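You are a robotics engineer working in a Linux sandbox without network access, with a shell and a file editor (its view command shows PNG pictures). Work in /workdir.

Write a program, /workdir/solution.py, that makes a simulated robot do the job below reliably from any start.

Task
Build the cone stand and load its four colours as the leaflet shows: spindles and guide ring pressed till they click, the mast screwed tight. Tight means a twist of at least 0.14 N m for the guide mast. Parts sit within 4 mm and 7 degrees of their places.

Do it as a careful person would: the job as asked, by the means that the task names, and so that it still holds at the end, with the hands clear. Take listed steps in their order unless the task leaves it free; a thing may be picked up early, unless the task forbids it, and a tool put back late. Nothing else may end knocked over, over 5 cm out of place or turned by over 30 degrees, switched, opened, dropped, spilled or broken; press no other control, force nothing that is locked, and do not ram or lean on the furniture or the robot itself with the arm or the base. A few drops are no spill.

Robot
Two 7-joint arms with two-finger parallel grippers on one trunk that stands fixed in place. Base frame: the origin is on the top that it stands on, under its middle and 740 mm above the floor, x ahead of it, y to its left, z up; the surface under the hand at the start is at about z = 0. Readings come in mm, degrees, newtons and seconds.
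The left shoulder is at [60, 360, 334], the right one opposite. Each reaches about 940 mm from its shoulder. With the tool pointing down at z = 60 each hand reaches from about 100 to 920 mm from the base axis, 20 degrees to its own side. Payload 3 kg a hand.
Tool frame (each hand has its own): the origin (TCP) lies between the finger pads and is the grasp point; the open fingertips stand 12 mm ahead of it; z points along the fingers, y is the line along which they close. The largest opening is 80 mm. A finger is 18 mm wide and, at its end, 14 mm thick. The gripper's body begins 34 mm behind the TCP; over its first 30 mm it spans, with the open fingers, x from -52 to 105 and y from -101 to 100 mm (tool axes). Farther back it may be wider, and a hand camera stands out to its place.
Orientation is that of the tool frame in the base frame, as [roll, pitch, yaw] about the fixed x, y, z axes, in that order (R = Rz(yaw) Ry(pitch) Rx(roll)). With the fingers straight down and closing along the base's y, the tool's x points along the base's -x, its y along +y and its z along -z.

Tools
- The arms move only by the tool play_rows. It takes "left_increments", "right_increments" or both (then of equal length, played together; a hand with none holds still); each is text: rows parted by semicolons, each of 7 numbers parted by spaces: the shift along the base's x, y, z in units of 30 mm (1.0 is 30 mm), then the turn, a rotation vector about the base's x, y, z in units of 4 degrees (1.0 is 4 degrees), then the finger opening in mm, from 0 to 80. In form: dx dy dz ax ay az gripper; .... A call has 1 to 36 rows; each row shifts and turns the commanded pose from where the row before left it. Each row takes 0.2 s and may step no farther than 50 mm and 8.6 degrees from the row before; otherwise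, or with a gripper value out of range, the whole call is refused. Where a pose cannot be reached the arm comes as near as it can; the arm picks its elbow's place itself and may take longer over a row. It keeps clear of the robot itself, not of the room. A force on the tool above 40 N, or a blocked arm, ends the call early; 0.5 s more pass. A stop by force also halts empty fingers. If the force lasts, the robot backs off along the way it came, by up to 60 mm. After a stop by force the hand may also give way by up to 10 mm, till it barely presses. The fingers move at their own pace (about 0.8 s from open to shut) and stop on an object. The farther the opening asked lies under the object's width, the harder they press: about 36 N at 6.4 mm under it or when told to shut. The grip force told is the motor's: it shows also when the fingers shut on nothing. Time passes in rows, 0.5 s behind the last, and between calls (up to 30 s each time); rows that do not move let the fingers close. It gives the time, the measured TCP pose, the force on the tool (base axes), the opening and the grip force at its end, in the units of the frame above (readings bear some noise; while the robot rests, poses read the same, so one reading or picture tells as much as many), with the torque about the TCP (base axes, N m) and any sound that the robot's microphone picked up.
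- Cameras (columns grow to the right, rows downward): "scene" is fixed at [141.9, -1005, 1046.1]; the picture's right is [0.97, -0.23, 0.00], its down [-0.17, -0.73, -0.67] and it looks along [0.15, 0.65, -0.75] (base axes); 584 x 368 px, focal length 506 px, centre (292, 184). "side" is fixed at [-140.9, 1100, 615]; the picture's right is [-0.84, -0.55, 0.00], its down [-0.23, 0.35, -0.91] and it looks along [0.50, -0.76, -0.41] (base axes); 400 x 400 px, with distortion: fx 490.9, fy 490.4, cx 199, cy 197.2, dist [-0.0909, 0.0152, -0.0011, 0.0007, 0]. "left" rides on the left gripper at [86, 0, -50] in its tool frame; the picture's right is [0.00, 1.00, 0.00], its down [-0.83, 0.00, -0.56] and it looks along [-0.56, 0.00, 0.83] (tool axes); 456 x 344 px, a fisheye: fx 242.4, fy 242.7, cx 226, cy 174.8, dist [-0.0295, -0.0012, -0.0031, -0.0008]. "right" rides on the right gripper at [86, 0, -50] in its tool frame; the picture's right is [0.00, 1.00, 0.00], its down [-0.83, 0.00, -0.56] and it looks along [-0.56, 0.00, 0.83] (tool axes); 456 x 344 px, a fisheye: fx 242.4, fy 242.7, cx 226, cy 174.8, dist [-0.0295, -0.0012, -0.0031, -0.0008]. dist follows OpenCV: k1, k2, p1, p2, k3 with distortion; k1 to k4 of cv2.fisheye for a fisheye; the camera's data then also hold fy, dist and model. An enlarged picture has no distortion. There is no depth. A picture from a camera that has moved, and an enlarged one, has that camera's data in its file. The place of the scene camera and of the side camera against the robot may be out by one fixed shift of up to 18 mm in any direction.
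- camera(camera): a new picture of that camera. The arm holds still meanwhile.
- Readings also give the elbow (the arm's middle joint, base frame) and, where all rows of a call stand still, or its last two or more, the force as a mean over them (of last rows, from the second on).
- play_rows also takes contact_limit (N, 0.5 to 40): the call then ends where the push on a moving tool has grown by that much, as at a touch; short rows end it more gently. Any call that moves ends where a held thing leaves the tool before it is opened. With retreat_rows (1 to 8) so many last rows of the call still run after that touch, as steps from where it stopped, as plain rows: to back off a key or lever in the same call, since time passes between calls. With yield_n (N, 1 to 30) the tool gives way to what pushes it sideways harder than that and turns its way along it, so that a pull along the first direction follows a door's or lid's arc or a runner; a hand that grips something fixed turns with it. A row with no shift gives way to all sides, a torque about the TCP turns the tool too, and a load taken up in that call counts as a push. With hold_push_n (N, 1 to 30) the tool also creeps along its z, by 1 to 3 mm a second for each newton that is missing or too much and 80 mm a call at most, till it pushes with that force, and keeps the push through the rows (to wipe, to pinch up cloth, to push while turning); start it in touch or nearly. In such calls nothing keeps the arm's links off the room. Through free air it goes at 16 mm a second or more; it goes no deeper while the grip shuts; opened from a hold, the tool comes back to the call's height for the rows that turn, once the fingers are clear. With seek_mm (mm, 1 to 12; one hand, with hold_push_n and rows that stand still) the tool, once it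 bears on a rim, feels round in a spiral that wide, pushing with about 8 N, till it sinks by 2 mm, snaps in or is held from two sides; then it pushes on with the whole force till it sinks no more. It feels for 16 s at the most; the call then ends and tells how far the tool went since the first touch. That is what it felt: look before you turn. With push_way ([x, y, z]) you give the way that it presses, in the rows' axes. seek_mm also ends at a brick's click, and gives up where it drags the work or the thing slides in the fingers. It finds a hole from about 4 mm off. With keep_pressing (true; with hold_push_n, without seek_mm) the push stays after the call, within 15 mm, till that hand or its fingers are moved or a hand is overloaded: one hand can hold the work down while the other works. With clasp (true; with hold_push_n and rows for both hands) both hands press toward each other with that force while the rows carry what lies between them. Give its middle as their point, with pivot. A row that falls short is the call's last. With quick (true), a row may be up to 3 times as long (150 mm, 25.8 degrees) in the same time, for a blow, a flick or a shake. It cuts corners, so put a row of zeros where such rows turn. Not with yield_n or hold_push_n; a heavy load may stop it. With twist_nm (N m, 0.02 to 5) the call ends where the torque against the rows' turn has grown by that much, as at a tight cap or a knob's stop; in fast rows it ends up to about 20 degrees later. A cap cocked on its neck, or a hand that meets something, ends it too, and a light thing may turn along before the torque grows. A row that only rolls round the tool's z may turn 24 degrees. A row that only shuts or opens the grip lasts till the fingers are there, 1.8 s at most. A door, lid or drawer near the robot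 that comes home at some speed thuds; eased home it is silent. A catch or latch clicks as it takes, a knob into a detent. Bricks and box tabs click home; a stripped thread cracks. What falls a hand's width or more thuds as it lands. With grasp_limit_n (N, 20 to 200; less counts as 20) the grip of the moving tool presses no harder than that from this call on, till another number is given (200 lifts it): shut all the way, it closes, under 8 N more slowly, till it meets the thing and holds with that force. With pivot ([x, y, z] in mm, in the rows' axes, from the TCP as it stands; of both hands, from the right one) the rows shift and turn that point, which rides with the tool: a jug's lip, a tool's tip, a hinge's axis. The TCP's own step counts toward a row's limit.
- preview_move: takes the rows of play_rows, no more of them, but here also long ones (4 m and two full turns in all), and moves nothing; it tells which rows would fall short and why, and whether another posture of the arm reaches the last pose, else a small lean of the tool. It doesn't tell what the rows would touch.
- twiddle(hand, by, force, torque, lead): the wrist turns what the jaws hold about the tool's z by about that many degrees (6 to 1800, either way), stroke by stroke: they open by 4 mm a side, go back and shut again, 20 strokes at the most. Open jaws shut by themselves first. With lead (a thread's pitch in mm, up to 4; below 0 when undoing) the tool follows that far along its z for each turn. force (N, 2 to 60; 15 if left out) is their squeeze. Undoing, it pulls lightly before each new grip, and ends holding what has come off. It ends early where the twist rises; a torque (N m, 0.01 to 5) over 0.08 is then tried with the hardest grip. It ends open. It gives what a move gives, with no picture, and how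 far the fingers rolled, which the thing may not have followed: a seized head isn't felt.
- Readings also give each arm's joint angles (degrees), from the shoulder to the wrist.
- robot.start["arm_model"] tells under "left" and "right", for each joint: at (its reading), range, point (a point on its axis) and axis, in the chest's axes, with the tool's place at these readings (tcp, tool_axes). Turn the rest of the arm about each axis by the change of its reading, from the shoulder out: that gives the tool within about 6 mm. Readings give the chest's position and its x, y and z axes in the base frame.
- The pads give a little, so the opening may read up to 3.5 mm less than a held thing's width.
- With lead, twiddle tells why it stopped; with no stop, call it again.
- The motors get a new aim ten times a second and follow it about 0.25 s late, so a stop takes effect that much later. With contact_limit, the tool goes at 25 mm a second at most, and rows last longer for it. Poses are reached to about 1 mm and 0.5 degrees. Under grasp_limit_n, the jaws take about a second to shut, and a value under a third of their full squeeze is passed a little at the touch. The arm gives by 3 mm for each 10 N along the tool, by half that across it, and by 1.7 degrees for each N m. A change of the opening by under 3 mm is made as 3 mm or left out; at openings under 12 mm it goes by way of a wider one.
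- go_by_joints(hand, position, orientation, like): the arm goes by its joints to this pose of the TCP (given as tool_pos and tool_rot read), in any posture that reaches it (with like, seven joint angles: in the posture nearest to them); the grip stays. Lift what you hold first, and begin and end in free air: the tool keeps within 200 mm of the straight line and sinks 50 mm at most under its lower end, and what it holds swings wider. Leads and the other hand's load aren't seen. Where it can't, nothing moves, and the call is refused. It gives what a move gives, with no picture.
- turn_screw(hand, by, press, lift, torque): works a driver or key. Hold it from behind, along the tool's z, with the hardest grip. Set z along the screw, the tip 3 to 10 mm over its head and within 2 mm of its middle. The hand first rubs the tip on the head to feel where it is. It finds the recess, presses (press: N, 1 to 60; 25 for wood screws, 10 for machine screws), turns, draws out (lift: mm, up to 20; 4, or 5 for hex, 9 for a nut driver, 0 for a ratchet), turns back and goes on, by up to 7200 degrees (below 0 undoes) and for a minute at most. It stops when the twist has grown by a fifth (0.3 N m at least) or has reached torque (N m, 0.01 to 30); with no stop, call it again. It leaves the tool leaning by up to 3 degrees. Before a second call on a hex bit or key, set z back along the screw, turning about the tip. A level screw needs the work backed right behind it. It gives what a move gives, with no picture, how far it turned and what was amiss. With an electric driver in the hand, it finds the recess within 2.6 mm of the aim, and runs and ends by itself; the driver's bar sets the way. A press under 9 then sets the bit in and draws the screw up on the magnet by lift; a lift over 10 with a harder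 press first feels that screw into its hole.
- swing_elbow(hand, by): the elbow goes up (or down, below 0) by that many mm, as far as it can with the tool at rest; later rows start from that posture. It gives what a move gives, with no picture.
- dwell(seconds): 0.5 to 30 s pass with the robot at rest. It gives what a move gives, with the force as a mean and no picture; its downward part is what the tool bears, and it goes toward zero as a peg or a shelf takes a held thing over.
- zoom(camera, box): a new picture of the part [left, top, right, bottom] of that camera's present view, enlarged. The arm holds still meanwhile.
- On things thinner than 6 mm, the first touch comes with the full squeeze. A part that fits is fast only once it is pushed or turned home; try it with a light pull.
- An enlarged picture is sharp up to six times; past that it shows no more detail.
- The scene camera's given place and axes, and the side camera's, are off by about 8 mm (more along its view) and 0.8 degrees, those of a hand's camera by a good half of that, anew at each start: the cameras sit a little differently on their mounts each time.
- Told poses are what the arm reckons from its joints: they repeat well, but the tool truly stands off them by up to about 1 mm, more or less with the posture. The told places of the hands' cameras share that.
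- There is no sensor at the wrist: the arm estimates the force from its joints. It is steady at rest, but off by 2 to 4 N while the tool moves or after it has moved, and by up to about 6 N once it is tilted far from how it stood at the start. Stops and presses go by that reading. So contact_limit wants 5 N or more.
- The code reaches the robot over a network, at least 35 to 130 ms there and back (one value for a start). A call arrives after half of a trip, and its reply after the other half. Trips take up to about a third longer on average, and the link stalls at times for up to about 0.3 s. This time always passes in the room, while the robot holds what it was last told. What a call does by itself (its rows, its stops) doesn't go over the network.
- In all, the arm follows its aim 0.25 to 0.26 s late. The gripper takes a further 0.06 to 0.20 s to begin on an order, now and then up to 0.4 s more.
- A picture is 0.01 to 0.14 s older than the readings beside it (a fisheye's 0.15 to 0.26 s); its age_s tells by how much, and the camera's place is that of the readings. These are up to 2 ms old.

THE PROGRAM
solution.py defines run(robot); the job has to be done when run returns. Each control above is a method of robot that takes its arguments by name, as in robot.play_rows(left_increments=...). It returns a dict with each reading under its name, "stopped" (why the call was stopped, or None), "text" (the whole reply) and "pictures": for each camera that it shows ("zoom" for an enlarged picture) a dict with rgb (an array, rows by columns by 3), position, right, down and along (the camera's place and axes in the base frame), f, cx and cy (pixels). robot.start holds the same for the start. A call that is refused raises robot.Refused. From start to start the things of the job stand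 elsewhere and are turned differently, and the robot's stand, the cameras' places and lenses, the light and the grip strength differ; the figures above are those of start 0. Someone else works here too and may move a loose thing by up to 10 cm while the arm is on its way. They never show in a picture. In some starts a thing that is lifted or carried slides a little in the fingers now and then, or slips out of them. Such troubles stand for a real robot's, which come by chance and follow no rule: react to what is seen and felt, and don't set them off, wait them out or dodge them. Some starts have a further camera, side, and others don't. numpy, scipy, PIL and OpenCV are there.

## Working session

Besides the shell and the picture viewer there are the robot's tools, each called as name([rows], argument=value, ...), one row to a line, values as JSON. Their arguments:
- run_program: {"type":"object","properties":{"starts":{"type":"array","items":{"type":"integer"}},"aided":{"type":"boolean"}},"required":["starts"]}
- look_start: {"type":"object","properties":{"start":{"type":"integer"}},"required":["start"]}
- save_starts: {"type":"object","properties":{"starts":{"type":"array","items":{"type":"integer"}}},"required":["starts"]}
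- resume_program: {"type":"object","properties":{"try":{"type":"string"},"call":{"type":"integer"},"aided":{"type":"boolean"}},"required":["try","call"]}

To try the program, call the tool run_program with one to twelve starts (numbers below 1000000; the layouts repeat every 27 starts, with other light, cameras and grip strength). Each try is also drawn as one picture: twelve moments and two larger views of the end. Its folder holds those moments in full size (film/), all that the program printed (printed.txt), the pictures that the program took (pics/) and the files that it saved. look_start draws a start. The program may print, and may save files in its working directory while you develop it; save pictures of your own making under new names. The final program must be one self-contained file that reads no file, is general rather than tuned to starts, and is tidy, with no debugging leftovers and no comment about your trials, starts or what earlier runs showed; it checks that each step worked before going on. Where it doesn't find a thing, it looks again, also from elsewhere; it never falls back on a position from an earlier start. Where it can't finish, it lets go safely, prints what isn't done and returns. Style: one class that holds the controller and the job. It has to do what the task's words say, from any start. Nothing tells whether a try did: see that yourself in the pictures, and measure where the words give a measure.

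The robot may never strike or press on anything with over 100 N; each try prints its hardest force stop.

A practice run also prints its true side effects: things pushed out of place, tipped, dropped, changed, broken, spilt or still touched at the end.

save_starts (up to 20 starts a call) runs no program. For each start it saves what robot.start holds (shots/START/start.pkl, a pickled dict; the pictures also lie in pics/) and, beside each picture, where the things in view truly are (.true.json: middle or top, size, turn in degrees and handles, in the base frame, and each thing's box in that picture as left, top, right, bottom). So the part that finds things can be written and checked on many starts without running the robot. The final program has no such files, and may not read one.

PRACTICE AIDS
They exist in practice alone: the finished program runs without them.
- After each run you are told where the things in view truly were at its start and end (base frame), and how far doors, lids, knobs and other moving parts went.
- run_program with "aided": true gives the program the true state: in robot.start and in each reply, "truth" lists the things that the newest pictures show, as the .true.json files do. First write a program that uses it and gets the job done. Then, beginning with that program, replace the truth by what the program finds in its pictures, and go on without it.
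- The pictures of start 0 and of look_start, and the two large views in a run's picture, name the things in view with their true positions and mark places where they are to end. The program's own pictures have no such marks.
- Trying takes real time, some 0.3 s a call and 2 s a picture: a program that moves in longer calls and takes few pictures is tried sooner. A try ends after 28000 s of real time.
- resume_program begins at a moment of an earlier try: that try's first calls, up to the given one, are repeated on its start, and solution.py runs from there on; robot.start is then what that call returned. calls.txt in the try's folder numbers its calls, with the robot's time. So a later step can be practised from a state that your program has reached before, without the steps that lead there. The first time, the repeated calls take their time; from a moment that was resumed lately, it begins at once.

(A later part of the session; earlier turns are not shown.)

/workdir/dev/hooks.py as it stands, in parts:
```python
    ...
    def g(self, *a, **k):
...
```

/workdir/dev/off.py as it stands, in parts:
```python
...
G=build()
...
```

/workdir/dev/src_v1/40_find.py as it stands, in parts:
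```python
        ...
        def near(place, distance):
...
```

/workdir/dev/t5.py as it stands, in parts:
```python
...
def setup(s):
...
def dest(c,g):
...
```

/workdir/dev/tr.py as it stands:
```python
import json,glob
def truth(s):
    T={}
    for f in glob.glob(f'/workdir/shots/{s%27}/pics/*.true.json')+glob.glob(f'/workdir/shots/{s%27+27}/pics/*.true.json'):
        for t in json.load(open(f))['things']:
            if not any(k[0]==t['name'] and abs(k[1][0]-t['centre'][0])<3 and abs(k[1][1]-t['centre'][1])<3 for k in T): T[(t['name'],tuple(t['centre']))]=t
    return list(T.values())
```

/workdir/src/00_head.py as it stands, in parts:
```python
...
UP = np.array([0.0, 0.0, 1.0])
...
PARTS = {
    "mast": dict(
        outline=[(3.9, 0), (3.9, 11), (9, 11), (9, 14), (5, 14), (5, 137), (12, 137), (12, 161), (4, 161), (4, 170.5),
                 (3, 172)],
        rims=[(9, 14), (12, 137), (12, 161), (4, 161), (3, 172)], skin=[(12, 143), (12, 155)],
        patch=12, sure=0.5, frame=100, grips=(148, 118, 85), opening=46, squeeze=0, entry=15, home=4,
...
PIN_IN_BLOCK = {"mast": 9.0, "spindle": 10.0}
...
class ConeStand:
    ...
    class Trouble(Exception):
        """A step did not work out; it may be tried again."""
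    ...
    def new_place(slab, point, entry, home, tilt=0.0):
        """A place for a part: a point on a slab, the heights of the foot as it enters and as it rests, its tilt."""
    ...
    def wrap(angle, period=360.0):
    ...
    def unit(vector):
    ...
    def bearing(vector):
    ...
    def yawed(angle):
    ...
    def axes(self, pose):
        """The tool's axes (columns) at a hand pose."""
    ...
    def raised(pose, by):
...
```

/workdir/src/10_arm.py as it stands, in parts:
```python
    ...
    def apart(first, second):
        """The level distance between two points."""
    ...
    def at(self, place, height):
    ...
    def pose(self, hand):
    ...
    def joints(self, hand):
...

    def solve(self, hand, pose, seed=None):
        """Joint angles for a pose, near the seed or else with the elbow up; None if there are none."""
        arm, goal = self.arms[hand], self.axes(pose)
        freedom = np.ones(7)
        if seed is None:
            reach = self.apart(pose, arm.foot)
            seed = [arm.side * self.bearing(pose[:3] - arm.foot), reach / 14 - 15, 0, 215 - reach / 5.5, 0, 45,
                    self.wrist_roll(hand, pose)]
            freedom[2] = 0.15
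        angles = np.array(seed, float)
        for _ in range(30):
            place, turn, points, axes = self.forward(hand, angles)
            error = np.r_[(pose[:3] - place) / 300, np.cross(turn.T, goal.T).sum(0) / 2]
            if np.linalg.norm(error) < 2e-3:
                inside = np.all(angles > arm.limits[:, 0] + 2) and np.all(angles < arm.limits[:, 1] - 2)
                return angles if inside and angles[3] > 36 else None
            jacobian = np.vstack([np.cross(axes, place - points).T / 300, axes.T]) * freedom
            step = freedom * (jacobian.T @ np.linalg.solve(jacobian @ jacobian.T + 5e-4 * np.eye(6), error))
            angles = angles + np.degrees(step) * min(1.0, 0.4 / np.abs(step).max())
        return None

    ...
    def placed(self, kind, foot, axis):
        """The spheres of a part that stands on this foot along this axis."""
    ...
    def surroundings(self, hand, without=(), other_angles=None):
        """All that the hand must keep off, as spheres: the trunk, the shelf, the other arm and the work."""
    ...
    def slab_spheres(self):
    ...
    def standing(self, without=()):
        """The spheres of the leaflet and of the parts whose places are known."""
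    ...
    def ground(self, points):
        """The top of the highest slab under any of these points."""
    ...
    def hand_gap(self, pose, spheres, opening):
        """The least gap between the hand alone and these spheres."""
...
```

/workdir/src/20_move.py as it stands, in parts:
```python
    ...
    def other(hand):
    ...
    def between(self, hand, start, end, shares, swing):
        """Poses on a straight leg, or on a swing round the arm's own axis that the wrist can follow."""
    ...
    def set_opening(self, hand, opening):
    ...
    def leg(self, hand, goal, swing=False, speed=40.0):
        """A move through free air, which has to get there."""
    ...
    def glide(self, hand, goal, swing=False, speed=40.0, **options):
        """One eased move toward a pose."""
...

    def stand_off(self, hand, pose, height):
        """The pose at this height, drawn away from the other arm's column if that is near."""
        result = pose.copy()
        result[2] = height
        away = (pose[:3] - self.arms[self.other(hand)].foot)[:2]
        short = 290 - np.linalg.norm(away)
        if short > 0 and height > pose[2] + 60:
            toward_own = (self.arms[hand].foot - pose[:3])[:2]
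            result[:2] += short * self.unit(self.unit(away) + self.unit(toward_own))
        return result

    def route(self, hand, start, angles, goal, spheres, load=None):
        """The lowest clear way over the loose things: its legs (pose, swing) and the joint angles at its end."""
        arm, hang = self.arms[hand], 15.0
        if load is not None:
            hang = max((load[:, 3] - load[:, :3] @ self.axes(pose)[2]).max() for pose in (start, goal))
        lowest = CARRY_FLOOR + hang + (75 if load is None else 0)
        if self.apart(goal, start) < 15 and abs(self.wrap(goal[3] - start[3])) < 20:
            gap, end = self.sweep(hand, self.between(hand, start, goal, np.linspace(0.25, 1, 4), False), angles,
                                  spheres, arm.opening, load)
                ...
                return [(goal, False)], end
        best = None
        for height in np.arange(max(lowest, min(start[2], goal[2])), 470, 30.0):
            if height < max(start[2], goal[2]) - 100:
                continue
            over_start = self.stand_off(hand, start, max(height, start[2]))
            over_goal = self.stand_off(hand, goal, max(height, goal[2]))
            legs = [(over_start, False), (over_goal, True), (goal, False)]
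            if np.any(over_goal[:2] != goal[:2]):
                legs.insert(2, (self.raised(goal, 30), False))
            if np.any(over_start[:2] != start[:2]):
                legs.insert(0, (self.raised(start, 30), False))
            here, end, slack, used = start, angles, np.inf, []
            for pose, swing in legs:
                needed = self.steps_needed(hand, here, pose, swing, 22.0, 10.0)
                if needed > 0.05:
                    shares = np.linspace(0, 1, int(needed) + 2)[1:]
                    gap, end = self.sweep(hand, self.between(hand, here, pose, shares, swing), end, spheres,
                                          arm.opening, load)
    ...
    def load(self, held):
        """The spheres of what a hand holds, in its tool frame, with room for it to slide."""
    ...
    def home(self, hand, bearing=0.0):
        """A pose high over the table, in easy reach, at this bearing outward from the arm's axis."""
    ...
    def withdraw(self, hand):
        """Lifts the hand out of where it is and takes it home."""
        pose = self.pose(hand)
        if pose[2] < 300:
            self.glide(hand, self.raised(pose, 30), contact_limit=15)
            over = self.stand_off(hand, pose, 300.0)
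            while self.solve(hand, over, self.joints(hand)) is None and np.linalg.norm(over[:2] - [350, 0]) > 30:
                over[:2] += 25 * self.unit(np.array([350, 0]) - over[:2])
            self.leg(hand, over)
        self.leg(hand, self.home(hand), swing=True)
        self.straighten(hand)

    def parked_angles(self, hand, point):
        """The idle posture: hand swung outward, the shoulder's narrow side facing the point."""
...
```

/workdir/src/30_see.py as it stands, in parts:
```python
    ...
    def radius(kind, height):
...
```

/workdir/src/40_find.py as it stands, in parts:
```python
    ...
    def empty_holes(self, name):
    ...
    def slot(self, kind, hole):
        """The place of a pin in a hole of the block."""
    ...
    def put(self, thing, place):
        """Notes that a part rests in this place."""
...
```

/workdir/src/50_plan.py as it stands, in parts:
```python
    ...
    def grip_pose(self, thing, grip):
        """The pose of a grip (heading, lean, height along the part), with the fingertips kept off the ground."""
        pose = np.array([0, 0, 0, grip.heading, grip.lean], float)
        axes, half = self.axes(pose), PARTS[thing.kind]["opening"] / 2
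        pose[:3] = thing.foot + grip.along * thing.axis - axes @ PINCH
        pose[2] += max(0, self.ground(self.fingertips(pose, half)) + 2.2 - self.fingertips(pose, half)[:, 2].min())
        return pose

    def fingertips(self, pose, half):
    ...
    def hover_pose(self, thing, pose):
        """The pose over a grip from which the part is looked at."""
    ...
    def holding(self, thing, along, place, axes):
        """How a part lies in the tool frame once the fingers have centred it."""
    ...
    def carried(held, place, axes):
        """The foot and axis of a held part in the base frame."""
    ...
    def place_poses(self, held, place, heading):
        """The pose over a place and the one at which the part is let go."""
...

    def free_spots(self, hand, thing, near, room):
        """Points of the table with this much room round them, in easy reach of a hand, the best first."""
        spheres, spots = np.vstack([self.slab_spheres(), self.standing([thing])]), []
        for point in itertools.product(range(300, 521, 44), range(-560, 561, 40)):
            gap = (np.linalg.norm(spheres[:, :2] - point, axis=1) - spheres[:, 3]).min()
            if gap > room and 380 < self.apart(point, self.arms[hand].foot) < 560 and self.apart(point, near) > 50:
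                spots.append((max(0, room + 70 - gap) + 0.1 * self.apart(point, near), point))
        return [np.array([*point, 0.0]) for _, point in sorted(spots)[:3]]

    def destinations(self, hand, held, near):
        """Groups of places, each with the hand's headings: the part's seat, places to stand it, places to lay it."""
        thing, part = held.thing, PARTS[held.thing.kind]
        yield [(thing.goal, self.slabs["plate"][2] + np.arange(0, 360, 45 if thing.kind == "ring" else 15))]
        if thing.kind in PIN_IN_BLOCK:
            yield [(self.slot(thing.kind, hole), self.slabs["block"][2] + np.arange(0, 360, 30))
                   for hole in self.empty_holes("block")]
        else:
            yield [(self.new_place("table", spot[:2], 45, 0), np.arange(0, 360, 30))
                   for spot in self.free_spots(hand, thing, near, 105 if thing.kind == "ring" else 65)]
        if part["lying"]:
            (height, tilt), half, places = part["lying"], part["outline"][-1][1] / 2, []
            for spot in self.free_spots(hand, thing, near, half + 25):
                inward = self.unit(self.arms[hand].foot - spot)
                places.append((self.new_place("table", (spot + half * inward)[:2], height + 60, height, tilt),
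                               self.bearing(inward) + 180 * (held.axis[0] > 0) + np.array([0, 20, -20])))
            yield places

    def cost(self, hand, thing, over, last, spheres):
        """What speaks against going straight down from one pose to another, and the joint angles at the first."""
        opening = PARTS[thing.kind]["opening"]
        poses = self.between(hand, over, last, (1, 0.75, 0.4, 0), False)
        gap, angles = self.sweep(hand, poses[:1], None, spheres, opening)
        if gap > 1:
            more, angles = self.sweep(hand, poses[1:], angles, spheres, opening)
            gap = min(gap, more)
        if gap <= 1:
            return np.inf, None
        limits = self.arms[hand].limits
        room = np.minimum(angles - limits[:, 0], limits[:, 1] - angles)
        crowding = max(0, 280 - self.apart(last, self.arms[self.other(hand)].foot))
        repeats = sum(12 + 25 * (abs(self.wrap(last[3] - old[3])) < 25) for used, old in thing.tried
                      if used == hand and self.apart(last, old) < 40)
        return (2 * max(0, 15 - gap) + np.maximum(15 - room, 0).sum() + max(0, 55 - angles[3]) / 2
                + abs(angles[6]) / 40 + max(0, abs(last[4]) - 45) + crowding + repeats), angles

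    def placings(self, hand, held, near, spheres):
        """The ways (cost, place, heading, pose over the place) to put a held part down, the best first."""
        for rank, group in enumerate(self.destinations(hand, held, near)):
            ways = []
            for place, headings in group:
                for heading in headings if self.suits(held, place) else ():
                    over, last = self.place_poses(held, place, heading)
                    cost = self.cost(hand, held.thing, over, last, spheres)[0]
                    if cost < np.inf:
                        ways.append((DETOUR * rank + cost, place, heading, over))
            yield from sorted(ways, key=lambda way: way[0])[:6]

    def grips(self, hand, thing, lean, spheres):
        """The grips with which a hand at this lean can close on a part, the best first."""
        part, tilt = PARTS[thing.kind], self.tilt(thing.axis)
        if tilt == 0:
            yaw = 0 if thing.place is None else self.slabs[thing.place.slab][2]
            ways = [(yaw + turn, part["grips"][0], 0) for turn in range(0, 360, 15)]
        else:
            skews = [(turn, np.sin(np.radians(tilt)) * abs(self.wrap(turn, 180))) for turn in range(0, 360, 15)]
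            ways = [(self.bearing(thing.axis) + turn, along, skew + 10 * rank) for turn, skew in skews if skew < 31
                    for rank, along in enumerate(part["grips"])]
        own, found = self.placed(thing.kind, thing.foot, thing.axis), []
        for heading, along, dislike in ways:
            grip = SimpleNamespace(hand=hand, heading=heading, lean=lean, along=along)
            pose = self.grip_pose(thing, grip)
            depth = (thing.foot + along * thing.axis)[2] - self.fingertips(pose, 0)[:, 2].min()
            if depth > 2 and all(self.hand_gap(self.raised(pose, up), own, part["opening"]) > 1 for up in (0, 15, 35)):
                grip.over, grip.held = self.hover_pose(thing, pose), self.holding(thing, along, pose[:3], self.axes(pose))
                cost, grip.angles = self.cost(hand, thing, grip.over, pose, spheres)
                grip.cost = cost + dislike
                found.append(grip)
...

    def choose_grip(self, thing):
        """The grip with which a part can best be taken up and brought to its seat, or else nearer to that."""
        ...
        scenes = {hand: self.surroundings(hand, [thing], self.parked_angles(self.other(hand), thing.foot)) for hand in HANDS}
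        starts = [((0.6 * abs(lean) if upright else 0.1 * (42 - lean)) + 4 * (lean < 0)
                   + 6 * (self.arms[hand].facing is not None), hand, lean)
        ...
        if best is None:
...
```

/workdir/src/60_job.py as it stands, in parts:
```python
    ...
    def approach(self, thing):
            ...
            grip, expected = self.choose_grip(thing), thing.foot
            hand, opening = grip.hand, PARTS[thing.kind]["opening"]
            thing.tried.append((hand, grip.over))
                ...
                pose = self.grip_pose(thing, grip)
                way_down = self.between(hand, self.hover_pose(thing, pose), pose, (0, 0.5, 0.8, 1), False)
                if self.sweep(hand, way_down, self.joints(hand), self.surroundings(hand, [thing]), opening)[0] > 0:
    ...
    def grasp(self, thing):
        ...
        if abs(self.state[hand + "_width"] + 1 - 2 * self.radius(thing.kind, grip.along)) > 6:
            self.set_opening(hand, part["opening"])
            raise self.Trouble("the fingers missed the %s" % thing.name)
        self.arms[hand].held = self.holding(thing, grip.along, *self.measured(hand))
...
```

```bash
cd /workdir; python - <<'E'
def sub(f,a,b):
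    s=open(f).read(); assert s.count(a)==1,(f,a,s.count(a)); open(f,'w').write(s.replace(a,b))
sub('src/50_plan.py','''        crowding = max(0, 280 - self.apart(last, self.arms[self.other(hand)].foot))
''','''        column = self.arms[self.other(hand)].foot
        crowding = max(0, 280 - self.apart(last, column)) * (1.0 if abs(last[1]) > abs(column[1]) else 0.4)
''')
sub('src/50_plan.py','''                cost, grip.angles = self.cost(''','''                if lean > 40 and self.solve(hand, grip.over) is None:
                    grip.over, dislike = self.raised(pose, 50), dislike + 10
                cost, grip.angles = self.cost(''')
sub('src/50_plan.py','''(0.6 * abs(lean) if upright else''','''(0.4 * abs(lean) + 0.01 * lean ** 2 if upright else''')
sub('src/60_job.py','''self.between(hand, self.hover_pose(thing, pose), pose, (0, 0.5, 0.8, 1), False)''','''[self.raised(pose, share * (grip.over[2] - pose[2])) for share in (1, 0.5, 0.2, 0)]''')
sub('src/10_arm.py','''np.all(angles > arm.limits[:, 0] + 2) and np.all(angles < arm.limits[:, 1] - 2)''','''np.all(angles > arm.limits[:, 0] + 1) and np.all(angles < arm.limits[:, 1] - 1)''')
s=open('src/20_move.py').read()
a=s.index('    def stand_off'); b=s.index('    def route')
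s=s[:a]+'''    def stand_off(self, hand, pose, height):
        """The pose at this height, drawn away from an arm's column if that is near."""
        result = self.raised(pose, height - pose[2])
        from_own, from_other = ((pose[:3] - self.arms[one].foot)[:2] for one in (hand, self.other(hand)))
        if height > pose[2] + 60:
            result[:2] += (max(0, 290 - np.linalg.norm(from_other)) * self.unit(self.unit(from_other) - self.unit(from_own))
                           + max(0, 240 - np.linalg.norm(from_own)) * self.unit(from_own))
        return result

'''+s[b:]
open('src/20_move.py','w').write(s)
E
cd dev; python t13.py 9 7; (python t5.py 0 1 2 3 4 5 6 7 8 9 10 11 12 > /tmp/o1 2>&1 &) ; timeout 560 python t5.py 13 14 15 16 17 18 19 20 21 22 23 24 25 26; cat /tmp/o1
```

```text
9 [ 202. -391.] d145 R42:14+7 L12:159+3 L22:143+4 L32:135+6 L42:134+6 L-12:137+3 L-22:136+5
7 [ 224. -435.] d180 R42:8+6 L12:134+3 L22:104+4 L32:101+6 L42:100+6 L-12:121+3 L-22:103+7
13 mR0 sR12 sR12 sR12 sR-12 pL42 pL32 pL0 pL0 cL0 cL0 cL0 cL0 rR12 [ 366. -418.] c5 17
14 mR0 sR12 sR-12 sR12 sR-12 pR12 pL42 pR0 pL0 cL0 cL0 cL0 cL0 rR0 [ 468. -398.] c0 16
15 mR0 sR12 sR-12 sR12 sR-12 pL42 pL32 pR0 pL12 cL0 cL0 cL0 cL0 rL-12 [ 383. -383.] c1 22
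16 mR0 sR12 sR-12 sR12 sR-12 pR12 pL32 pL0 pR0 cR0 cL0 cL0 cL0 rR22 [ 291. -452.] c9 26
17 mR0 sR12 sR12 sR12 sR-22 pL32 pL32 pR0 pL12 cL0 cL0 cR0 cL0 rR0 [ 413. -435.] c4 23
18 mR0 sR12 sR12 sR12 sL42 pL42 pL32 pL0 pR0 cR0 cR42 cL0 cL0 rL-12 [ 330. -394.] c8 22
19 mR0 sR12 sL12 sR12 sR-12 pL42 pL32 pR12 pR-12 cR0 cR32 cL0 cL0 rR12 [ 393. -446.] c0 31
20 mR0 sR12 sR12 sR12 sR-12 pL42 pL32 pR0 pL12 cL0 cL0 cL0 cL0 rR0 [ 450. -410.] c0 18
21 mR0 sR12 sR-12 sR12 sR-12 pL42 pL32 pL0 pL22 cL0 cL0 cR0 cR32 rR12 [ 347. -441.] c7 19
22 mR0 sR12 sR-12 sR12 sR-12 pL32 pL32 pL0 pL0 cL0 cL0 cL0 cL0 rR12 [ 356. -446.] c6 19
23 mR0 sR12 sR-12 sR12 sR0 pL42 pL32 pR0 pL0 cL0 cL0 cL0 cL0 rR42 [ 226. -397.] c9 17
24 mR0 sR12 sR-12 sR12 sR-12 pL42 pL32 pR0 pL0 cL0 cL0 cL0 cL0 rR32 [ 270. -371.] c9 18
25 mR0 sR12 sR-12 sR12 sR-12 pR32 pL32 pL0 pL0 cL0 cL0 cL0 cL0 rL-12 [ 325. -418.] c10 20
26 mR0 sR12 sR-12 sR12 sR-12 pR42 pR0 pR0 pL32 cL0 cL0 cL0 cL0 rR0 [ 407. -446.] c5 17
0 mR0 sR12 sR12 sR12 sR-12 pL42 pL32 pR0 pL0 cL0 cL0 cL0 cL0 rR22 [ 270. -436.] c14 22
1 mR0 sR12 sR12 sR12 sR-12 pR12 pL32 pR0 pL12 cL0 cL0 cL0 cL0 rR32 [ 273. -391.] c8 20
2 mR0 sR12 sR12 sR12 sR-12 pL42 pL32 pL0 pL12 cL0 cL0 cL0 cL0 rR0 [ 446. -416.] c0 17
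3 mR0 sR12 sR12 sR12 sR-12 pL32 pL32 pL0 pL0 cL0 cL0 cL0 cL0 rL-12 [ 369. -410.] c3 19
4 mR0 sR12 sR-12 sR12 sR-12 pR12 pL32 pL0 pL12 cL0 cL0 cL0 cL0 rR22 [ 278. -417.] c13 23
5 mR0 sR12 sR-12 sR12 sR-12 pL42 pL32 pL0 pL0 cL0 cL0 cL0 cL0 rR12 [ 328. -436.] c11 21
6 mR0 sR12 sR-12 sR12 sR-12 pL32 pL32 pL0 pL0 cL0 cL0 cL0 cL0 rR42 [ 228. -408.] c8 19
7 mR0 sR12 sR-12 sR12 sR-12 pR12 pL42 pL0 pL0 cL0 cL0 cL0 cL0 rR42 [ 224. -435.] c8 18
8 mR0 sR12 sR12 sR12 sR-12 pL42 pL32 pR0 pL32 cL0 cL0 cL0 cL0 rL0 [ 245. -302.] c35 18
9 mR0 sR12 sR-12 sR12 sR-12 pR12 pL32 pL0 pL0 cL0 cL0 cL0 cL0 rR42 [ 202. -391.] c14 30
10 mR0 sR12 sR12 sR12 sR-12 pL32 pL32 pL0 pL0 cL0 cL0 cL0 cL0 rR22 [ 270. -433.] c14 21
11 mR0 sR12 sR-12 sR12 sR-12 pL42 pL32 pL0 pL0 cL0 cL0 cL0 cL0 rR12 [ 393. -434.] c0 15
12 mR0 sR12 sR-12 sR12 sL32 pL42 pL32 pR0 pL0 cL0 cL0 cL0 cL0 rR22 [ 276. -433.] c13 21
```

```bash
cd /workdir; cat > dev/t15.py <<'E'
from t5 import *
kind=sys.argv[1]; rng=np.random.default_rng(int(sys.argv[2]))
for k in range(int(sys.argv[3])):
    s=int(rng.integers(27)); c=setup(s)
    if c is None: continue
    idx=[i for i,t in enumerate(c.things) if t.kind==kind]; i=int(rng.choice(idx)); th=c.things[i]
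    if th.foot is None: continue
    a=th.foot.copy(); b=c.at(th.goal,0)
    for t in c.things[:i]: c.put(t,t.goal)
    th.place=None; th.foot=None
    P=G['PARTS'][kind]; hgt,tl=P['lying']; half=P['outline'][-1][1]/2
    sp=np.vstack([c.standing(),c.slab_spheres()])
    for _ in range(200):
        m=a+(b-a)*rng.random()+rng.normal(0,50,3); be=rng.random()*360; ax=c.yawed(be)@[np.sin(np.radians(tl)),0,np.cos(np.radians(tl))]
        f=m-half*ax; f[2]=hgt
        ends=np.array([f,f+2*half*ax]); g=[c.ground(e[None]) for e in ends]
        if g[0]==g[1]==15: f[2]+=15
        own=c.placed(kind,f,ax); d=np.linalg.norm(own[:,None,:3]-sp[:,:3],axis=2)-own[:,3:]-sp[:,3]
        if d.min()>-1.5: break
    th.foot,th.axis=f,ax; c.arms['left'].facing=0.; out=[]; t0=time.time(); desc='%d %s b%.0f'%(s,f+half*ax,be)
    for step in range(4):
        try: g=c.choose_grip(th)
        except c.Trouble as e: out.append('FAIL'); break
        d=dest(c,g); pl=d[1]
        out.append('%s%d/%d>%s%s(%.0f)'%(g.hand[0].upper(),g.lean,g.along,pl.slab,'~' if pl.tilt else '',d[3][4]))
        if pl is th.goal: break
        if pl.slab=='block': c.put(th,pl)
        else:
            last=c.place_poses(g.held,pl,d[2])[1]; th.foot,th.axis=c.carried(g.held,last[:3],c.axes(last))
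            if not pl.tilt: th.axis=UP
    print(desc,' '.join(out),'%.0fs'%(time.time()-t0),flush=True)
E
cd dev; (python t15.py cone 1 14 > /tmp/o1 2>&1 &) ; timeout 560 python t15.py spindle 0 16;  timeout 200 python t15.py mast 0 8; cat /tmp/o1
```

```text
22 [125. 174.   8.] b63 L42/56>table~(42) L42/56>block(-49) R12/56>plate(12) 9s
2 [305. 106.   8.] b45 R32/66>block(-59) R-12/56>plate(-12) 4s
0 [320.  51.  23.] b49 R32/24>table~(32) R22/56>table~(22) R12/56>table~(12) R22/56>table~(22) 37s
15 [309.  21.  23.] b21 FAIL 1s
18 [473.  77.   8.] b149 L12/56>table~(12) L22/56>table~(22) L12/56>table~(12) L12/56>table~(12) 38s
7 [299. 126.   8.] b334 FAIL 0s
18 [330.  33.  23.] b159 FAIL 1s
4 [252.  89.   8.] b259 L42/56>block(-49) R-12/56>plate(-12) 7s
8 [474. 241.   8.] b202 FAIL 0s
20 [302. 105.   8.] b211 FAIL 0s
23 [257.   3.  23.] b131 R42/56>block(-49) R12/56>plate(12) 6s
2 [399.  64.  23.] b46 L42/56>block(-49) R12/56>plate(12) 6s
0 [257. 132.   8.] b352 R22/42>table~(22) R12/56>table~(12) R12/56>table~(12) R22/56>table~(22) 41s
18 [301.  69.  23.] b269 L42/66>block(-49) R-12/56>plate(-12) 6s
16 [228. 269.   8.] b115 L42/66>table~(42) L42/56>block(-49) R-12/56>plate(-12) 11s
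21 [369.  54.  23.] b346 R42/56>block(-49) R12/56>plate(12) 6s
22 [290.  45.  26.] b10 R32/148>block(-57) R0/148>plate(0) 4s
17 [402. 137.  11.] b206 R42/118>block(-47) R0/148>plate(0) 3s
6 [474. 157.  11.] b86 FAIL 0s
8 [329.   8.  26.] b71 R42/148>block(-47) R0/148>plate(0) 5s
25 [373.  25.  26.] b206 R42/148>block(-47) R0/148>plate(0) 5s
2 [358.  43.  26.] b26 R42/148>block(-47) R0/148>plate(0) 4s
3 [473. 192.  11.] b284 L-12/118>table~(-12) L32/118>block(-57) R0/148>plate(0) 31s
1 [352.  28.  26.] b281 R42/148>block(-47) R0/148>plate(0) 5s
12 [ 369. -260.   23.] b270 R42/76>table(-54) R0/76>plate(0) 4s
1 [ 290. -138.   23.] b213 R12/55>table~(12) R12/76>table~(12) R22/76>table~(22) R22/76>table~(22) 16s
21 [ 251. -131.   23.] b2 FAIL 0s
17 [ 211. -182.   23.] b261 L22/76>table~(22) L12/76>table~(12) L12/76>table~(12) L12/76>table~(12) 26s
13 [ 393. -131.   23.] b123 R42/32>table~(42) R22/76>table~(22) R12/76>table~(12) R12/76>table~(12) 25s
26 [ 385. -167.   23.] b302 R42/76>table(-54) R0/76>plate(0) 4s
18 [ 339. -156.   23.] b277 L42/76>table(-54) L0/76>plate(0) 5s
21 [ 404. -188.   23.] b305 R42/76>table(-54) R0/76>plate(0) 5s
21 [ 407. -165.   23.] b103 R12/76>table~(12) R12/76>table~(12) R12/76>table~(12) R12/76>table~(12) 28s
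13 [ 380. -192.   23.] b264 R42/76>table(-54) R0/76>plate(0) 5s
2 [ 386. -157.   23.] b347 R42/76>table(-54) R0/76>plate(0) 3s
9 [ 437. -334.   23.] b162 R42/76>table(-54) R0/76>plate(0) 6s
26 [ 207. -132.   23.] b216 L42/76>table(-54) L0/76>plate(0) 5s
0 [ 298. -288.   23.] b234 L22/76>table~(22) L22/76>table~(22) L42/76>table(-54) L0/76>plate(0) 16s
```

```bash
cd /workdir; python - <<'E'
def sub(f,a,b):
    s=open(f).read(); assert s.count(a)==1,(f,a,s.count(a)); open(f,'w').write(s.replace(a,b))
f='src/50_plan.py'
sub(f,'''        """The pose of a grip (heading, lean, height along the part), with the fingertips kept off the ground."""''','''        """The pose of a grip (heading, lean, height along the part, opening), with the fingertips off the ground."""''')
sub(f,'''axes, half = self.axes(pose), PARTS[thing.kind]["opening"] / 2''','''axes, half = self.axes(pose), grip.opening / 2''')
s=open(f).read()
a=s.index('    def free_spots'); b=s.index('    def cost(')
s=s[:a]+'''    def free_spots(self, hand, thing, near, room):
        """Points of the table with this much room round them, in easy reach of a hand, the best first."""
        spheres, spots = np.vstack([self.slab_spheres(), self.standing([thing])]), []
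        for point in itertools.product(range(240, 541, 50), range(-575, 576, 50)):
            gap = (np.linalg.norm(spheres[:, :2] - point, axis=1) - spheres[:, 3]).min()
            if gap > room and 330 < self.apart(point, self.arms[hand].foot) < 620 and self.apart(point, near) > 50:
                spots.append((max(0, room + 70 - gap) + 0.1 * self.apart(point, near), point))
        return [np.array([*point, 0.0]) for _, point in sorted(spots)]

    def lying_places(self, hand, held, near, spheres):
        """Places to lay a part, each with a heading, from which it can be taken at the slant that stands it up."""
        part = PARTS[held.thing.kind]
        (height, tilt), half = part["lying"], part["outline"][-1][1] / 2
        for spot in self.free_spots(hand, held.thing, near, half + 20):
            for heading in range(0, 360, 60):
                outward = -self.yawed(heading)[:, 0]
                again = np.array([*(spot + (part["grips"][0] - half) * outward)[:2], height + 12, heading, 42.0])
                if self.cost(hand, held.thing, self.raised(again, 100), again, spheres, part["opening"])[0] < 15:
                    place = self.new_place("table", (spot - half * outward)[:2], height + 60, height, tilt)
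                    yield place, [heading + 180 * (held.axis[0] > 0)]

    def destinations(self, hand, held, near, spheres):
        """Groups of places, each with the hand's headings: the part's seat, places to stand it, places to lay it."""
        thing = held.thing
        yield [(thing.goal, self.slabs["plate"][2] + np.arange(0, 360, 45 if thing.kind == "ring" else 15))]
        if thing.kind in PIN_IN_BLOCK:
            yield [(self.slot(thing.kind, hole), self.slabs["block"][2] + np.arange(0, 360, 30))
                   for hole in self.empty_holes("block")]
        else:
            yield [(self.new_place("table", spot[:2], 45, 0), np.arange(0, 360, 30))
                   for spot in self.free_spots(hand, thing, near, 105 if thing.kind == "ring" else 65)[:4]]
        if PARTS[thing.kind]["lying"]:
            yield itertools.islice(self.lying_places(hand, held, near, spheres), 8)

'''+s[b:]
open(f,'w').write(s)
sub(f,'''    def cost(self, hand, thing, over, last, spheres):''','''    def cost(self, hand, thing, over, last, spheres, opening):''')
sub(f,'''        opening = PARTS[thing.kind]["opening"]
        poses = self.between''','''        poses = self.between''')
sub(f,'self.destinations(hand, held, near))','self.destinations(hand, held, near, spheres))')
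sub(f,'self.cost(hand, held.thing, over, last, spheres)[0]','self.cost(hand, held.thing, over, last, spheres, PARTS[held.thing.kind]["opening"])[0]')
s=open(f).read()
a=s.index('    def grips('); b=s.index('    def choose_grip(')
s=s[:a]+'''    def ways_to_grip(self, thing):
        """The headings, heights along a part and openings that may do for it, each with what speaks against it."""
        part, tilt = PARTS[thing.kind], self.tilt(thing.axis)
        first = self.bearing(thing.axis) if tilt else 0 if thing.place is None else self.slabs[thing.place.slab][2]
        for turn in range(0, 360, 15):
            skew = np.sin(np.radians(tilt)) * abs(self.wrap(turn, 180))
            for rank, along in enumerate(part["grips"] if tilt else part["grips"][:1]) if skew < 46 else ():
                yield first + turn, along, part["opening"] + 10 * (skew > 31), skew + 10 * rank
                if skew < 16 and thing.place is None:
                    yield first + turn, along, 2 * self.radius(thing.kind, along) + 9, skew + 10 * rank + 15

    def grips(self, hand, thing, lean, spheres):
        """The grips with which a hand at this lean can close on a part, the best first."""
        own, found = self.placed(thing.kind, thing.foot, thing.axis), []
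        near = spheres[np.linalg.norm(spheres[:, :3] - thing.foot, axis=1) < 330]
        for heading, along, opening, dislike in self.ways_to_grip(thing):
            grip = SimpleNamespace(hand=hand, heading=heading, lean=lean, along=along, opening=min(opening, 80))
            pose = self.grip_pose(thing, grip)
            if ((thing.foot + along * thing.axis)[2] < self.fingertips(pose, 0)[:, 2].min() + 2
                    or any(self.hand_gap(self.raised(pose, up), own, grip.opening) < 1 for up in (0, 15, 35))
                    or self.hand_gap(pose, near, grip.opening) < 1):
                continue
            grip.over, grip.held = self.hover_pose(thing, pose), self.holding(thing, along, pose[:3], self.axes(pose))
            if lean > 40 and self.solve(hand, grip.over) is None:
                grip.over, dislike = self.raised(pose, 50), dislike + 10
            cost, grip.angles = self.cost(hand, thing, grip.over, pose, spheres, grip.opening)
            grip.cost = cost + dislike
            found.append(grip)
        return sorted((grip for grip in found if grip.cost < np.inf), key=lambda grip: grip.cost)

'''+s[b:]
open(f,'w').write(s)
sub('src/60_job.py','''hand, opening = grip.hand, PARTS[thing.kind]["opening"]''','''hand, opening = grip.hand, grip.opening''')
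sub('src/60_job.py','''            self.set_opening(hand, part["opening"])
            raise self.Trouble("the fingers missed''','''            self.set_opening(hand, grip.opening)
            raise self.Trouble("the fingers missed''')
E
cd dev; (python t15.py cone 1 14 > /tmp/o1 2>&1 &) ; timeout 400 python t15.py spindle 0 16;  timeout 170 python t15.py mast 0 8; cat /tmp/o1
```

```text
22 [125. 174.   8.] b63 L42/56>table~(42) L32/56>table~(32) L42/56>block(-49) R12/56>plate(12) 27s
2 [305. 106.   8.] b45 R32/66>block(-59) R-12/56>plate(-12) 6s
0 [320.  51.  23.] b49 R32/56>table~(33) R42/56>block(-49) R12/56>plate(12) 22s
15 [309.  21.  23.] b21 FAIL 0s
18 [473.  77.   8.] b149 L12/56>table~(12) L12/56>table~(12) L12/56>table~(12) L22/56>table~(22) 60s
7 [299. 126.   8.] b334 R32/42>table~(32) R12/56>table~(12) R12/56>table~(12) R12/56>table~(12) 47s
18 [330.  33.  23.] b159 FAIL 0s
4 [252.  89.   8.] b259 L42/56>block(-49) R-12/56>plate(-12) 11s
8 [474. 241.   8.] b202 FAIL 0s
20 [302. 105.   8.] b211 FAIL 0s
23 [257.   3.  23.] b131 R42/56>block(-49) R12/56>plate(12) 8s
2 [399.  64.  23.] b46 L42/56>block(-49) R12/56>plate(12) 9s
0 [257. 132.   8.] b352 R32/56>table~(32) R42/56>block(-49) R-12/56>plate(-12) 18s
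18 [301.  69.  23.] b269 L42/66>block(-49) R-12/56>plate(-12) 8s
16 [228. 269.   8.] b115 L42/66>table~(42) L42/56>block(-49) R-12/56>plate(-12) 16s
21 [369.  54.  23.] b346 R42/56>block(-49) R12/56>plate(12) 8s
22 [290.  45.  26.] b10 R32/148>block(-57) R0/148>plate(0) 11s
17 [402. 137.  11.] b206 R42/118>block(-47) R0/148>plate(0) 6s
6 [474. 157.  11.] b86 FAIL 0s
8 [329.   8.  26.] b71 R42/148>block(-47) R0/148>plate(0) 8s
25 [373.  25.  26.] b206 R42/148>block(-47) R0/148>plate(0) 10s
2 [358.  43.  26.] b26 R42/148>block(-47) R0/148>plate(0) 8s
3 [473. 192.  11.] b284 L32/85>block(-56) R0/148>plate(0) 36s
1 [352.  28.  26.] b281 R42/148>block(-47) R0/148>plate(0) 9s
12 [ 369. -260.   23.] b270 R42/76>table(-54) R0/76>plate(0) 7s
1 [ 290. -138.   23.] b213 R12/55>table~(12) R42/76>table(-54) R0/76>plate(0) 7s
21 [ 251. -131.   23.] b2 FAIL 0s
17 [ 211. -182.   23.] b261 L22/76>table~(22) L42/76>table(-54) L0/76>plate(0) 10s
13 [ 393. -131.   23.] b123 R42/32>table~(42) R42/76>table(-54) R0/76>plate(0) 12s
26 [ 385. -167.   23.] b302 R42/76>table(-54) R0/76>plate(0) 7s
18 [ 339. -156.   23.] b277 L42/76>table(-54) L0/76>plate(0) 8s
21 [ 404. -188.   23.] b305 R42/76>table(-54) R0/76>plate(0) 6s
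21 [ 407. -165.   23.] b103 R12/76>table~(12) R0/76>table~(-0) R0/76>table~(0) R0/76>table~(0) 40s
13 [ 380. -192.   23.] b264 R42/76>table(-54) R0/76>plate(0) 7s
2 [ 386. -157.   23.] b347 R42/76>table(-54) R0/76>plate(0) 5s
9 [ 437. -334.   23.] b162 R42/76>table(-54) R0/76>plate(0) 8s
26 [ 207. -132.   23.] b216 L42/76>table(-54) R-12/76>plate(-12) 10s
0 [ 298. -288.   23.] b234 L22/76>table~(22) L42/76>table(-54) L0/76>plate(0) 14s
```

```bash
cd /workdir; python - <<'E'
s=open('dev/t15.py').read()
s=s.replace("    th.foot,th.axis=f,ax;","    if len(sys.argv)>4 and str(k) not in sys.argv[4].split(','): continue\n    th.foot,th.axis=f,ax;")
s=s.replace("        if pl is th.goal: break\n","""        if pl is th.goal: break
        if len(sys.argv)>4 and step==1:
            print('at',th.foot,c.bearing(th.axis),'free',c.empty_holes('block'),c.slabs['block'])
            for h in G['HANDS']:
                sc=c.surroundings(h,[th],c.parked_angles(c.other(h),th.foot))
                for ln in (32,42):
                    for gg in c.grips(h,th,ln,sc)[:3]:
                        p=next(c.placings(h,gg.held,th.foot,sc),None)
                        print('  ',h,ln,round(gg.heading),gg.along,round(gg.cost),p and (round(p[0]),p[1].slab,p[1].tilt,p[3]),p and [c.route(h,gg.over,gg.angles,goal,sc,load)[0] is not None for goal,load in ((c.home(h),None),(p[3],c.load(gg.held)))])
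            break
""")
open('dev/t15.py','w').write(s)
E
cd dev; (python t15.py cone 1 14 8 > /tmp/o1 2>&1 &) ; timeout 400 python t15.py spindle 0 16 4,5; cat /tmp/o1
```

```text
at [498. 525.   9.] -7.0167092985348775e-15 free [(0.0, 0.0), (50.0, 0.0), (100.0, 0.0)] [272. 225.  -1.]
   left 32 180 56 0 (300, 'table', 91.3, array([556., 575., 109., 180.,  32.])) [False, True]
   left 32 180 66 10 (187, 'block', 0.0, array([377., 232., 120.,  59., -59.])) [False, False]
   left 32 195 56 15 (300, 'table', 91.3, array([556., 575., 109., 180.,  32.])) [False, True]
   left 42 180 56 3 (161, 'block', 0.0, array([377., 231., 110.,  59., -49.])) [False, True]
   left 42 180 66 13 (158, 'block', 0.0, array([377., 232., 120.,  59., -49.])) [False, False]
   left 42 195 56 18 (162, 'block', 0.0, array([377., 231., 110.,  59., -49.])) [False, True]
18 [473.  77.   8.] b149 L12/56>table~(12) L12/56>table~(12) 30s
at [ 498. -375.    9.] -7.016709298534876e-15 free [(-50.0, 0.0), (0.0, 0.0), (50.0, 0.0), (100.0, 0.0)] [337. 195.  11.]
   right 32 180 56 0 (300, 'table', 91.3, array([ 556., -425.,  109.,  180.,   32.])) [False, True]
   right 32 180 66 10 (187, 'block', 0.0, array([442., 206., 120., 311., -59.])) [False, False]
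   right 32 180 56 15 (300, 'table', 91.3, array([ 556., -425.,  109.,  180.,   32.])) [False, True]
   right 42 180 56 3 (161, 'block', 0.0, array([441., 207., 110., 311., -49.])) [False, False]
   right 42 180 66 13 (157, 'block', 0.0, array([442., 206., 120., 311., -49.])) [False, False]
   right 42 180 56 18 (161, 'block', 0.0, array([441., 207., 110., 311., -49.])) [False, False]
7 [299. 126.   8.] b334 R32/42>table~(32) R12/56>table~(12) 23s
at [ 490. -525.   28.] -7.016709298534876e-15 free [(-100.0, 0.0), (-50.0, 0.0), (0.0, 0.0), (50.0, 0.0), (100.0, 0.0)] [363. 198.   5.]
   right 32 180 76 0 (300, 'table', 95.9, array([ 567., -475.,  115.,  180.,   32.])) [False, True]
   right 32 180 55 10 (300, 'table', 95.9, array([ 547., -475.,  117.,  180.,   32.])) [False, True]
   right 32 165 76 15 (300, 'table', 95.9, array([ 567., -475.,  115.,  180.,   32.])) [False, True]
   right 42 180 76 0 (162, 'table', 0.0, array([ 539., -577.,  155.,  240.,  -54.])) [False, False]
   right 42 180 55 10 (300, 'table', 95.9, array([ 547., -475.,  117.,  180.,   42.])) [False, True]
   right 42 165 76 15 (163, 'table', 0.0, array([ 539., -577.,  155.,  240.,  -54.])) [False, False]
21 [ 407. -165.   23.] b103 R12/76>table~(12) R0/76>table~(-0) 21s
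```

```bash
cd /workdir; python - <<'E'
def sub(f,a,b):
    s=open(f).read(); assert s.count(a)==1,(f,a,s.count(a)); open(f,'w').write(s.replace(a,b))
s=open('src/20_move.py').read()
a=s.index('    def stand_off'); b=s.index('    def route')
s=s[:a]+'''    def stand_off(self, hand, pose, height):
        """The pose at this height, drawn away from the other arm's column and eased till it is well in reach."""
        arm, result = self.arms[hand], self.raised(pose, height - pose[2])
        outward, from_other = ((pose[:3] - self.arms[one].foot)[:2] for one in (hand, self.other(hand)))
        if height > pose[2] + 60:
            result[:2] += max(0, 290 - np.linalg.norm(from_other)) * self.unit(self.unit(from_other) - self.unit(outward))
        for _ in range(8 * (height > pose[2] + 30)):
            angles = self.solve(hand, result)
            if angles is not None and 42 < angles[3] < 168 and self.joint_room(hand, angles).min() > 4:
                break
            result[:2] += np.clip(430 - self.apart(result, arm.foot), -20, 20) * self.unit(outward)
            result[4] *= 0.85
        return result

'''+s[b:]
open('src/20_move.py','w').write(s)
sub('src/20_move.py','''            over = self.stand_off(hand, pose, 300.0)
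            while self.solve(hand, over, self.joints(hand)) is None and np.linalg.norm(over[:2] - [350, 0]) > 30:
                over[:2] += 25 * self.unit(np.array([350, 0]) - over[:2])
            self.leg(hand, over)
''','''            self.glide(hand, self.stand_off(hand, pose, 300.0))
''')
sub('src/10_arm.py','''                inside = np.all(angles > arm.limits[:, 0] + 1) and np.all(angles < arm.limits[:, 1] - 1)
                return angles if inside and angles[3] > 36 else None
''','''                return angles if self.joint_room(hand, angles).min() > 1 and angles[3] > 36 else None
''')
sub('src/10_arm.py','''    def solve(self, hand, pose, seed=None):''','''    def joint_room(self, hand, angles):
        limits = self.arms[hand].limits
        return np.minimum(angles - limits[:, 0], limits[:, 1] - angles)

    def solve(self, hand, pose, seed=None):''')
sub('src/50_plan.py','''        limits = self.arms[hand].limits
        room = np.minimum(angles - limits[:, 0], limits[:, 1] - angles)
''','')
sub('src/50_plan.py','np.maximum(15 - room, 0).sum() + max(0, 55 - angles[3]) / 2\n                + abs(angles[6]) / 40 +','np.maximum(15 - self.joint_room(hand, angles), 0).sum()\n                + max(0, 55 - angles[3]) / 2 + abs(angles[6]) / 40 +')
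E
cd dev; (python t15.py cone 1 14 > /tmp/o1 2>&1; python t15.py mast 0 8 >> /tmp/o1 2>&1 ) & timeout 500 python t15.py spindle 0 16; wait; cat /tmp/o1
```

```text
22 [125. 174.   8.] b63 L32/42>table~(32) L42/56>block(-49) R12/56>plate(12) 23s
2 [305. 106.   8.] b45 R32/66>block(-59) R-12/56>plate(-12) 10s
0 [320.  51.  23.] b49 R32/56>table~(33) R42/56>block(-49) R12/56>plate(12) 27s
15 [309.  21.  23.] b21 FAIL 1s
18 [473.  77.   8.] b149 L12/56>table~(12) L12/56>table~(12) L12/56>table~(12) L22/56>table~(22) 72s
7 [299. 126.   8.] b334 R32/42>table~(32) R12/56>table~(12) R12/56>table~(12) R12/56>table~(12) 61s
18 [330.  33.  23.] b159 FAIL 1s
4 [252.  89.   8.] b259 L42/56>block(-49) R-12/56>plate(-12) 13s
8 [474. 241.   8.] b202 FAIL 0s
20 [302. 105.   8.] b211 FAIL 0s
23 [257.   3.  23.] b131 R42/56>block(-49) R12/56>plate(12) 10s
2 [399.  64.  23.] b46 L42/56>block(-49) R12/56>plate(12) 10s
0 [257. 132.   8.] b352 R32/56>table~(32) R42/56>block(-49) R-12/56>plate(-12) 26s
18 [301.  69.  23.] b269 L42/66>block(-49) R-12/56>plate(-12) 11s
16 [228. 269.   8.] b115 L42/66>table~(42) L42/56>block(-49) R-12/56>plate(-12) 20s
21 [369.  54.  23.] b346 R42/56>block(-49) R12/56>plate(12) 7s
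12 [ 369. -260.   23.] b270 R42/76>table(-54) R0/76>plate(0) 7s
1 [ 290. -138.   23.] b213 R12/55>table~(12) R42/76>table(-54) R0/76>plate(0) 8s
21 [ 251. -131.   23.] b2 FAIL 0s
17 [ 211. -182.   23.] b261 L22/76>table~(22) L42/76>table(-54) L0/76>plate(0) 13s
13 [ 393. -131.   23.] b123 R42/32>table~(42) R42/76>table(-54) R0/76>plate(0) 17s
26 [ 385. -167.   23.] b302 R42/76>table(-54) R0/76>plate(0) 10s
18 [ 339. -156.   23.] b277 L42/76>table(-54) L0/76>plate(0) 9s
21 [ 404. -188.   23.] b305 R42/76>table(-54) R0/76>plate(0) 8s
21 [ 407. -165.   23.] b103 R12/76>table~(12) R0/76>table~(-0) R0/76>table~(0) R0/76>table~(0) 46s
13 [ 380. -192.   23.] b264 R42/76>table(-54) R0/76>plate(0) 8s
2 [ 386. -157.   23.] b347 R42/76>table(-54) R0/76>plate(0) 7s
9 [ 437. -334.   23.] b162 R42/76>table(-54) R0/76>plate(0) 10s
26 [ 207. -132.   23.] b216 L42/76>table(-54) R-12/76>plate(-12) 12s
0 [ 298. -288.   23.] b234 L22/76>table~(22) L42/76>table(-54) L0/76>plate(0) 19s
22 [290.  45.  26.] b10 R32/148>block(-57) R0/148>plate(0) 11s
17 [402. 137.  11.] b206 R42/118>block(-47) R0/148>plate(0) 6s
6 [474. 157.  11.] b86 FAIL 0s
8 [329.   8.  26.] b71 R42/148>block(-47) R0/148>plate(0) 11s
25 [373.  25.  26.] b206 R42/148>block(-47) R0/148>plate(0) 11s
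2 [358.  43.  26.] b26 R42/148>block(-47) R0/148>plate(0) 11s
3 [473. 192.  11.] b284 L32/85>block(-56) R0/148>plate(0) 50s
1 [352.  28.  26.] b281 R42/148>block(-47) R0/148>plate(0) 10s
```

```bash
cd /workdir; python - <<'E'
s=open('dev/t15.py').read()
s=s.replace("            break\n","""            h='left' if th.foot[1]>0 else 'right'; sc=c.surroundings(h,[th],c.parked_angles(c.other(h),th.foot)); gg=c.grips(h,th,42,sc)[0]
            print(gg.over,gg.angles,c.stand_off(h,gg.over,300.),c.solve(h,c.stand_off(h,gg.over,300.)))
            sw=c.sweep
            def sw2(hand,poses,angles,*a):
                r=sw(hand,poses,angles,*a); print('    sweep',poses[0],poses[-1],'%.0f'%r[0],r[1]); return r
            c.sweep=sw2; c.route(h,gg.over,gg.angles,c.home(h),sc)
            break
""")
open('dev/t15.py','w').write(s)
E
cd dev; timeout 400 python t15.py spindle 0 16 4 | tail -16
```

```text
    sweep [556. 525. 140. 180.  42.] [556. 525. 300. 180.  42.] -70 [-14.  24.  -0.  90. -10. 107. -14.]
    sweep [555. 505. 308. 180.  37.] [520. 360. 370. 180.   0.] -72 [ -8. -17.   7. 131.   2.  66.  -2.]
    sweep [556. 525. 141. 180.  42.] [556. 525. 330. 180.  42.] -91 [-14.  23.  -0.  87. -10. 111. -14.]
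    sweep [555. 505. 334. 180.  37.] [520. 360. 370. 180.   0.] -77 [ -8. -17.   7. 131.   2.  66.  -2.]
    sweep [556. 525. 142. 180.  42.] [556. 525. 360. 180.  42.] -93 [-14.  22.  -0.  83. -10. 115. -15.]
    sweep [555. 505. 361. 180.  37.] [520. 360. 370. 180.   0.] -66 [ -7. -17.   7. 131.   2.  66.  -2.]
    sweep [556. 525. 141. 180.  42.] [556. 525. 390. 180.  42.] -92 [-14.  22.  -0.  79. -11. 119. -16.]
    sweep [555. 505. 390. 180.  37.] [520. 360. 390. 180.   0.] -49 [ -7. -18.   7. 129.   2.  69.  -2.]
    sweep [520. 360. 370. 180.   0.] [520. 360. 370. 180.   0.] 81 [ -7. -17.   7. 131.   2.  66.  -2.]
    sweep [556. 525. 141. 180.  42.] [556. 525. 420. 180.  42.] -92 [-14.  23.  -0.  74. -11. 124. -17.]
    sweep [555. 505. 420. 180.  37.] [520. 360. 420. 180.   0.] -32 [ -7. -18.   7. 125.   2.  73.  -2.]
    sweep [520. 360. 403. 180.   0.] [520. 360. 370. 180.   0.] 78 [ -7. -17.   7. 131.   2.  66.  -2.]
    sweep [556. 525. 141. 180.  42.] [556. 525. 450. 180.  42.] -92 [-13.  24.  -0.  68. -12. 129. -18.]
    sweep [555. 505. 450. 180.  37.] [520. 360. 450. 180.   0.] -14 [ -7. -18.   6. 121.   2.  77.  -2.]
    sweep [520. 360. 430. 180.   0.] [520. 360. 370. 180.   0.] 78 [ -7. -17.   7. 131.   2.  66.  -2.]
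18 [473.  77.   8.] b149 L12/56>table~(12) L12/56>table~(12) 31s
```

```bash
cd /workdir; python - <<'E'
def sub(f,a,b):
    s=open(f).read(); assert s.count(a)==1,(f,a,s.count(a)); open(f,'w').write(s.replace(a,b))
f='src/20_move.py'
sub(f,'''        if height > pose[2] + 60:
            result[:2] +=''','''        if height > pose[2] + 60:
            result[4] = np.clip(pose[4], -25, 22)
            result[:2] +=''')
sub(f,'''            if np.any(over_goal[:2] != goal[:2]):''','''            if np.any(over_goal[[0, 1, 4]] != goal[[0, 1, 4]]):''')
sub(f,'''            if np.any(over_start[:2] != start[:2]):''','''            if np.any(over_start[[0, 1, 4]] != start[[0, 1, 4]]):''')
E
cd dev; (python t15.py cone 1 14 2,8 2>&1 | grep -v "^ \|^at\|^\[" > /tmp/o1;  python t5.py 0 9 7 23 26 11 >> /tmp/o1 2>&1 ) & sed -i 's/len(sys.argv)>4 and step==1/len(sys.argv)>5 and step==1/' t15.py; timeout 500 python t15.py spindle 0 16 0,4,5; wait; cat /tmp/o1
```

```text
22 [125. 174.   8.] b63 L32/42>table~(32) L42/56>block(-49) R12/56>plate(12) 21s
18 [473.  77.   8.] b149 R22/56>table~(22) R42/56>block(-49) R12/56>plate(12) 19s
7 [299. 126.   8.] b334 R32/42>table~(32) R12/56>table~(12) R12/56>table~(12) R12/56>table~(12) 48s
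21 [ 251. -131.   23.] b2 FAIL 0s
21 [ 407. -165.   23.] b103 R12/76>table~(12) R0/76>table~(-0) R0/76>table~(0) R0/76>table~(0) 39s
0 mR0 sR12 sR12 sR12 sR-12 pL42 pL32 pR0 pL0 cL0 cL0 cL0 cL0 rR22 [ 270. -436.] c14 31
9 mR0 sR12 sR-12 sR12 sR-12 pR12 pL32 pL0 pL0 cL0 cL0 cL0 cL0 rR42 [ 202. -391.] c14 34
7 mR0 sR12 sR-12 sR12 sR-12 pR12 pL42 pL0 pL0 cL0 cL0 cL0 cL0 rR42 [ 224. -435.] c8 25
23 mR0 sR12 sR-12 sR12 sR0 pL42 pL32 pR0 pL0 cL0 cL0 cL0 cL0 rR42 [ 226. -397.] c9 22
26 mR0 sR12 sR-12 sR12 sR-12 pR42 pR0 pR0 pL32 cL0 cL0 cL0 cL0 rR0 [ 407. -446.] c5 24
11 mR0 sR12 sR-12 sR12 sR-12 pL42 pL32 pL0 pL0 cL0 cL0 cL0 cL0 rR12 [ 393. -434.] c0 19
```

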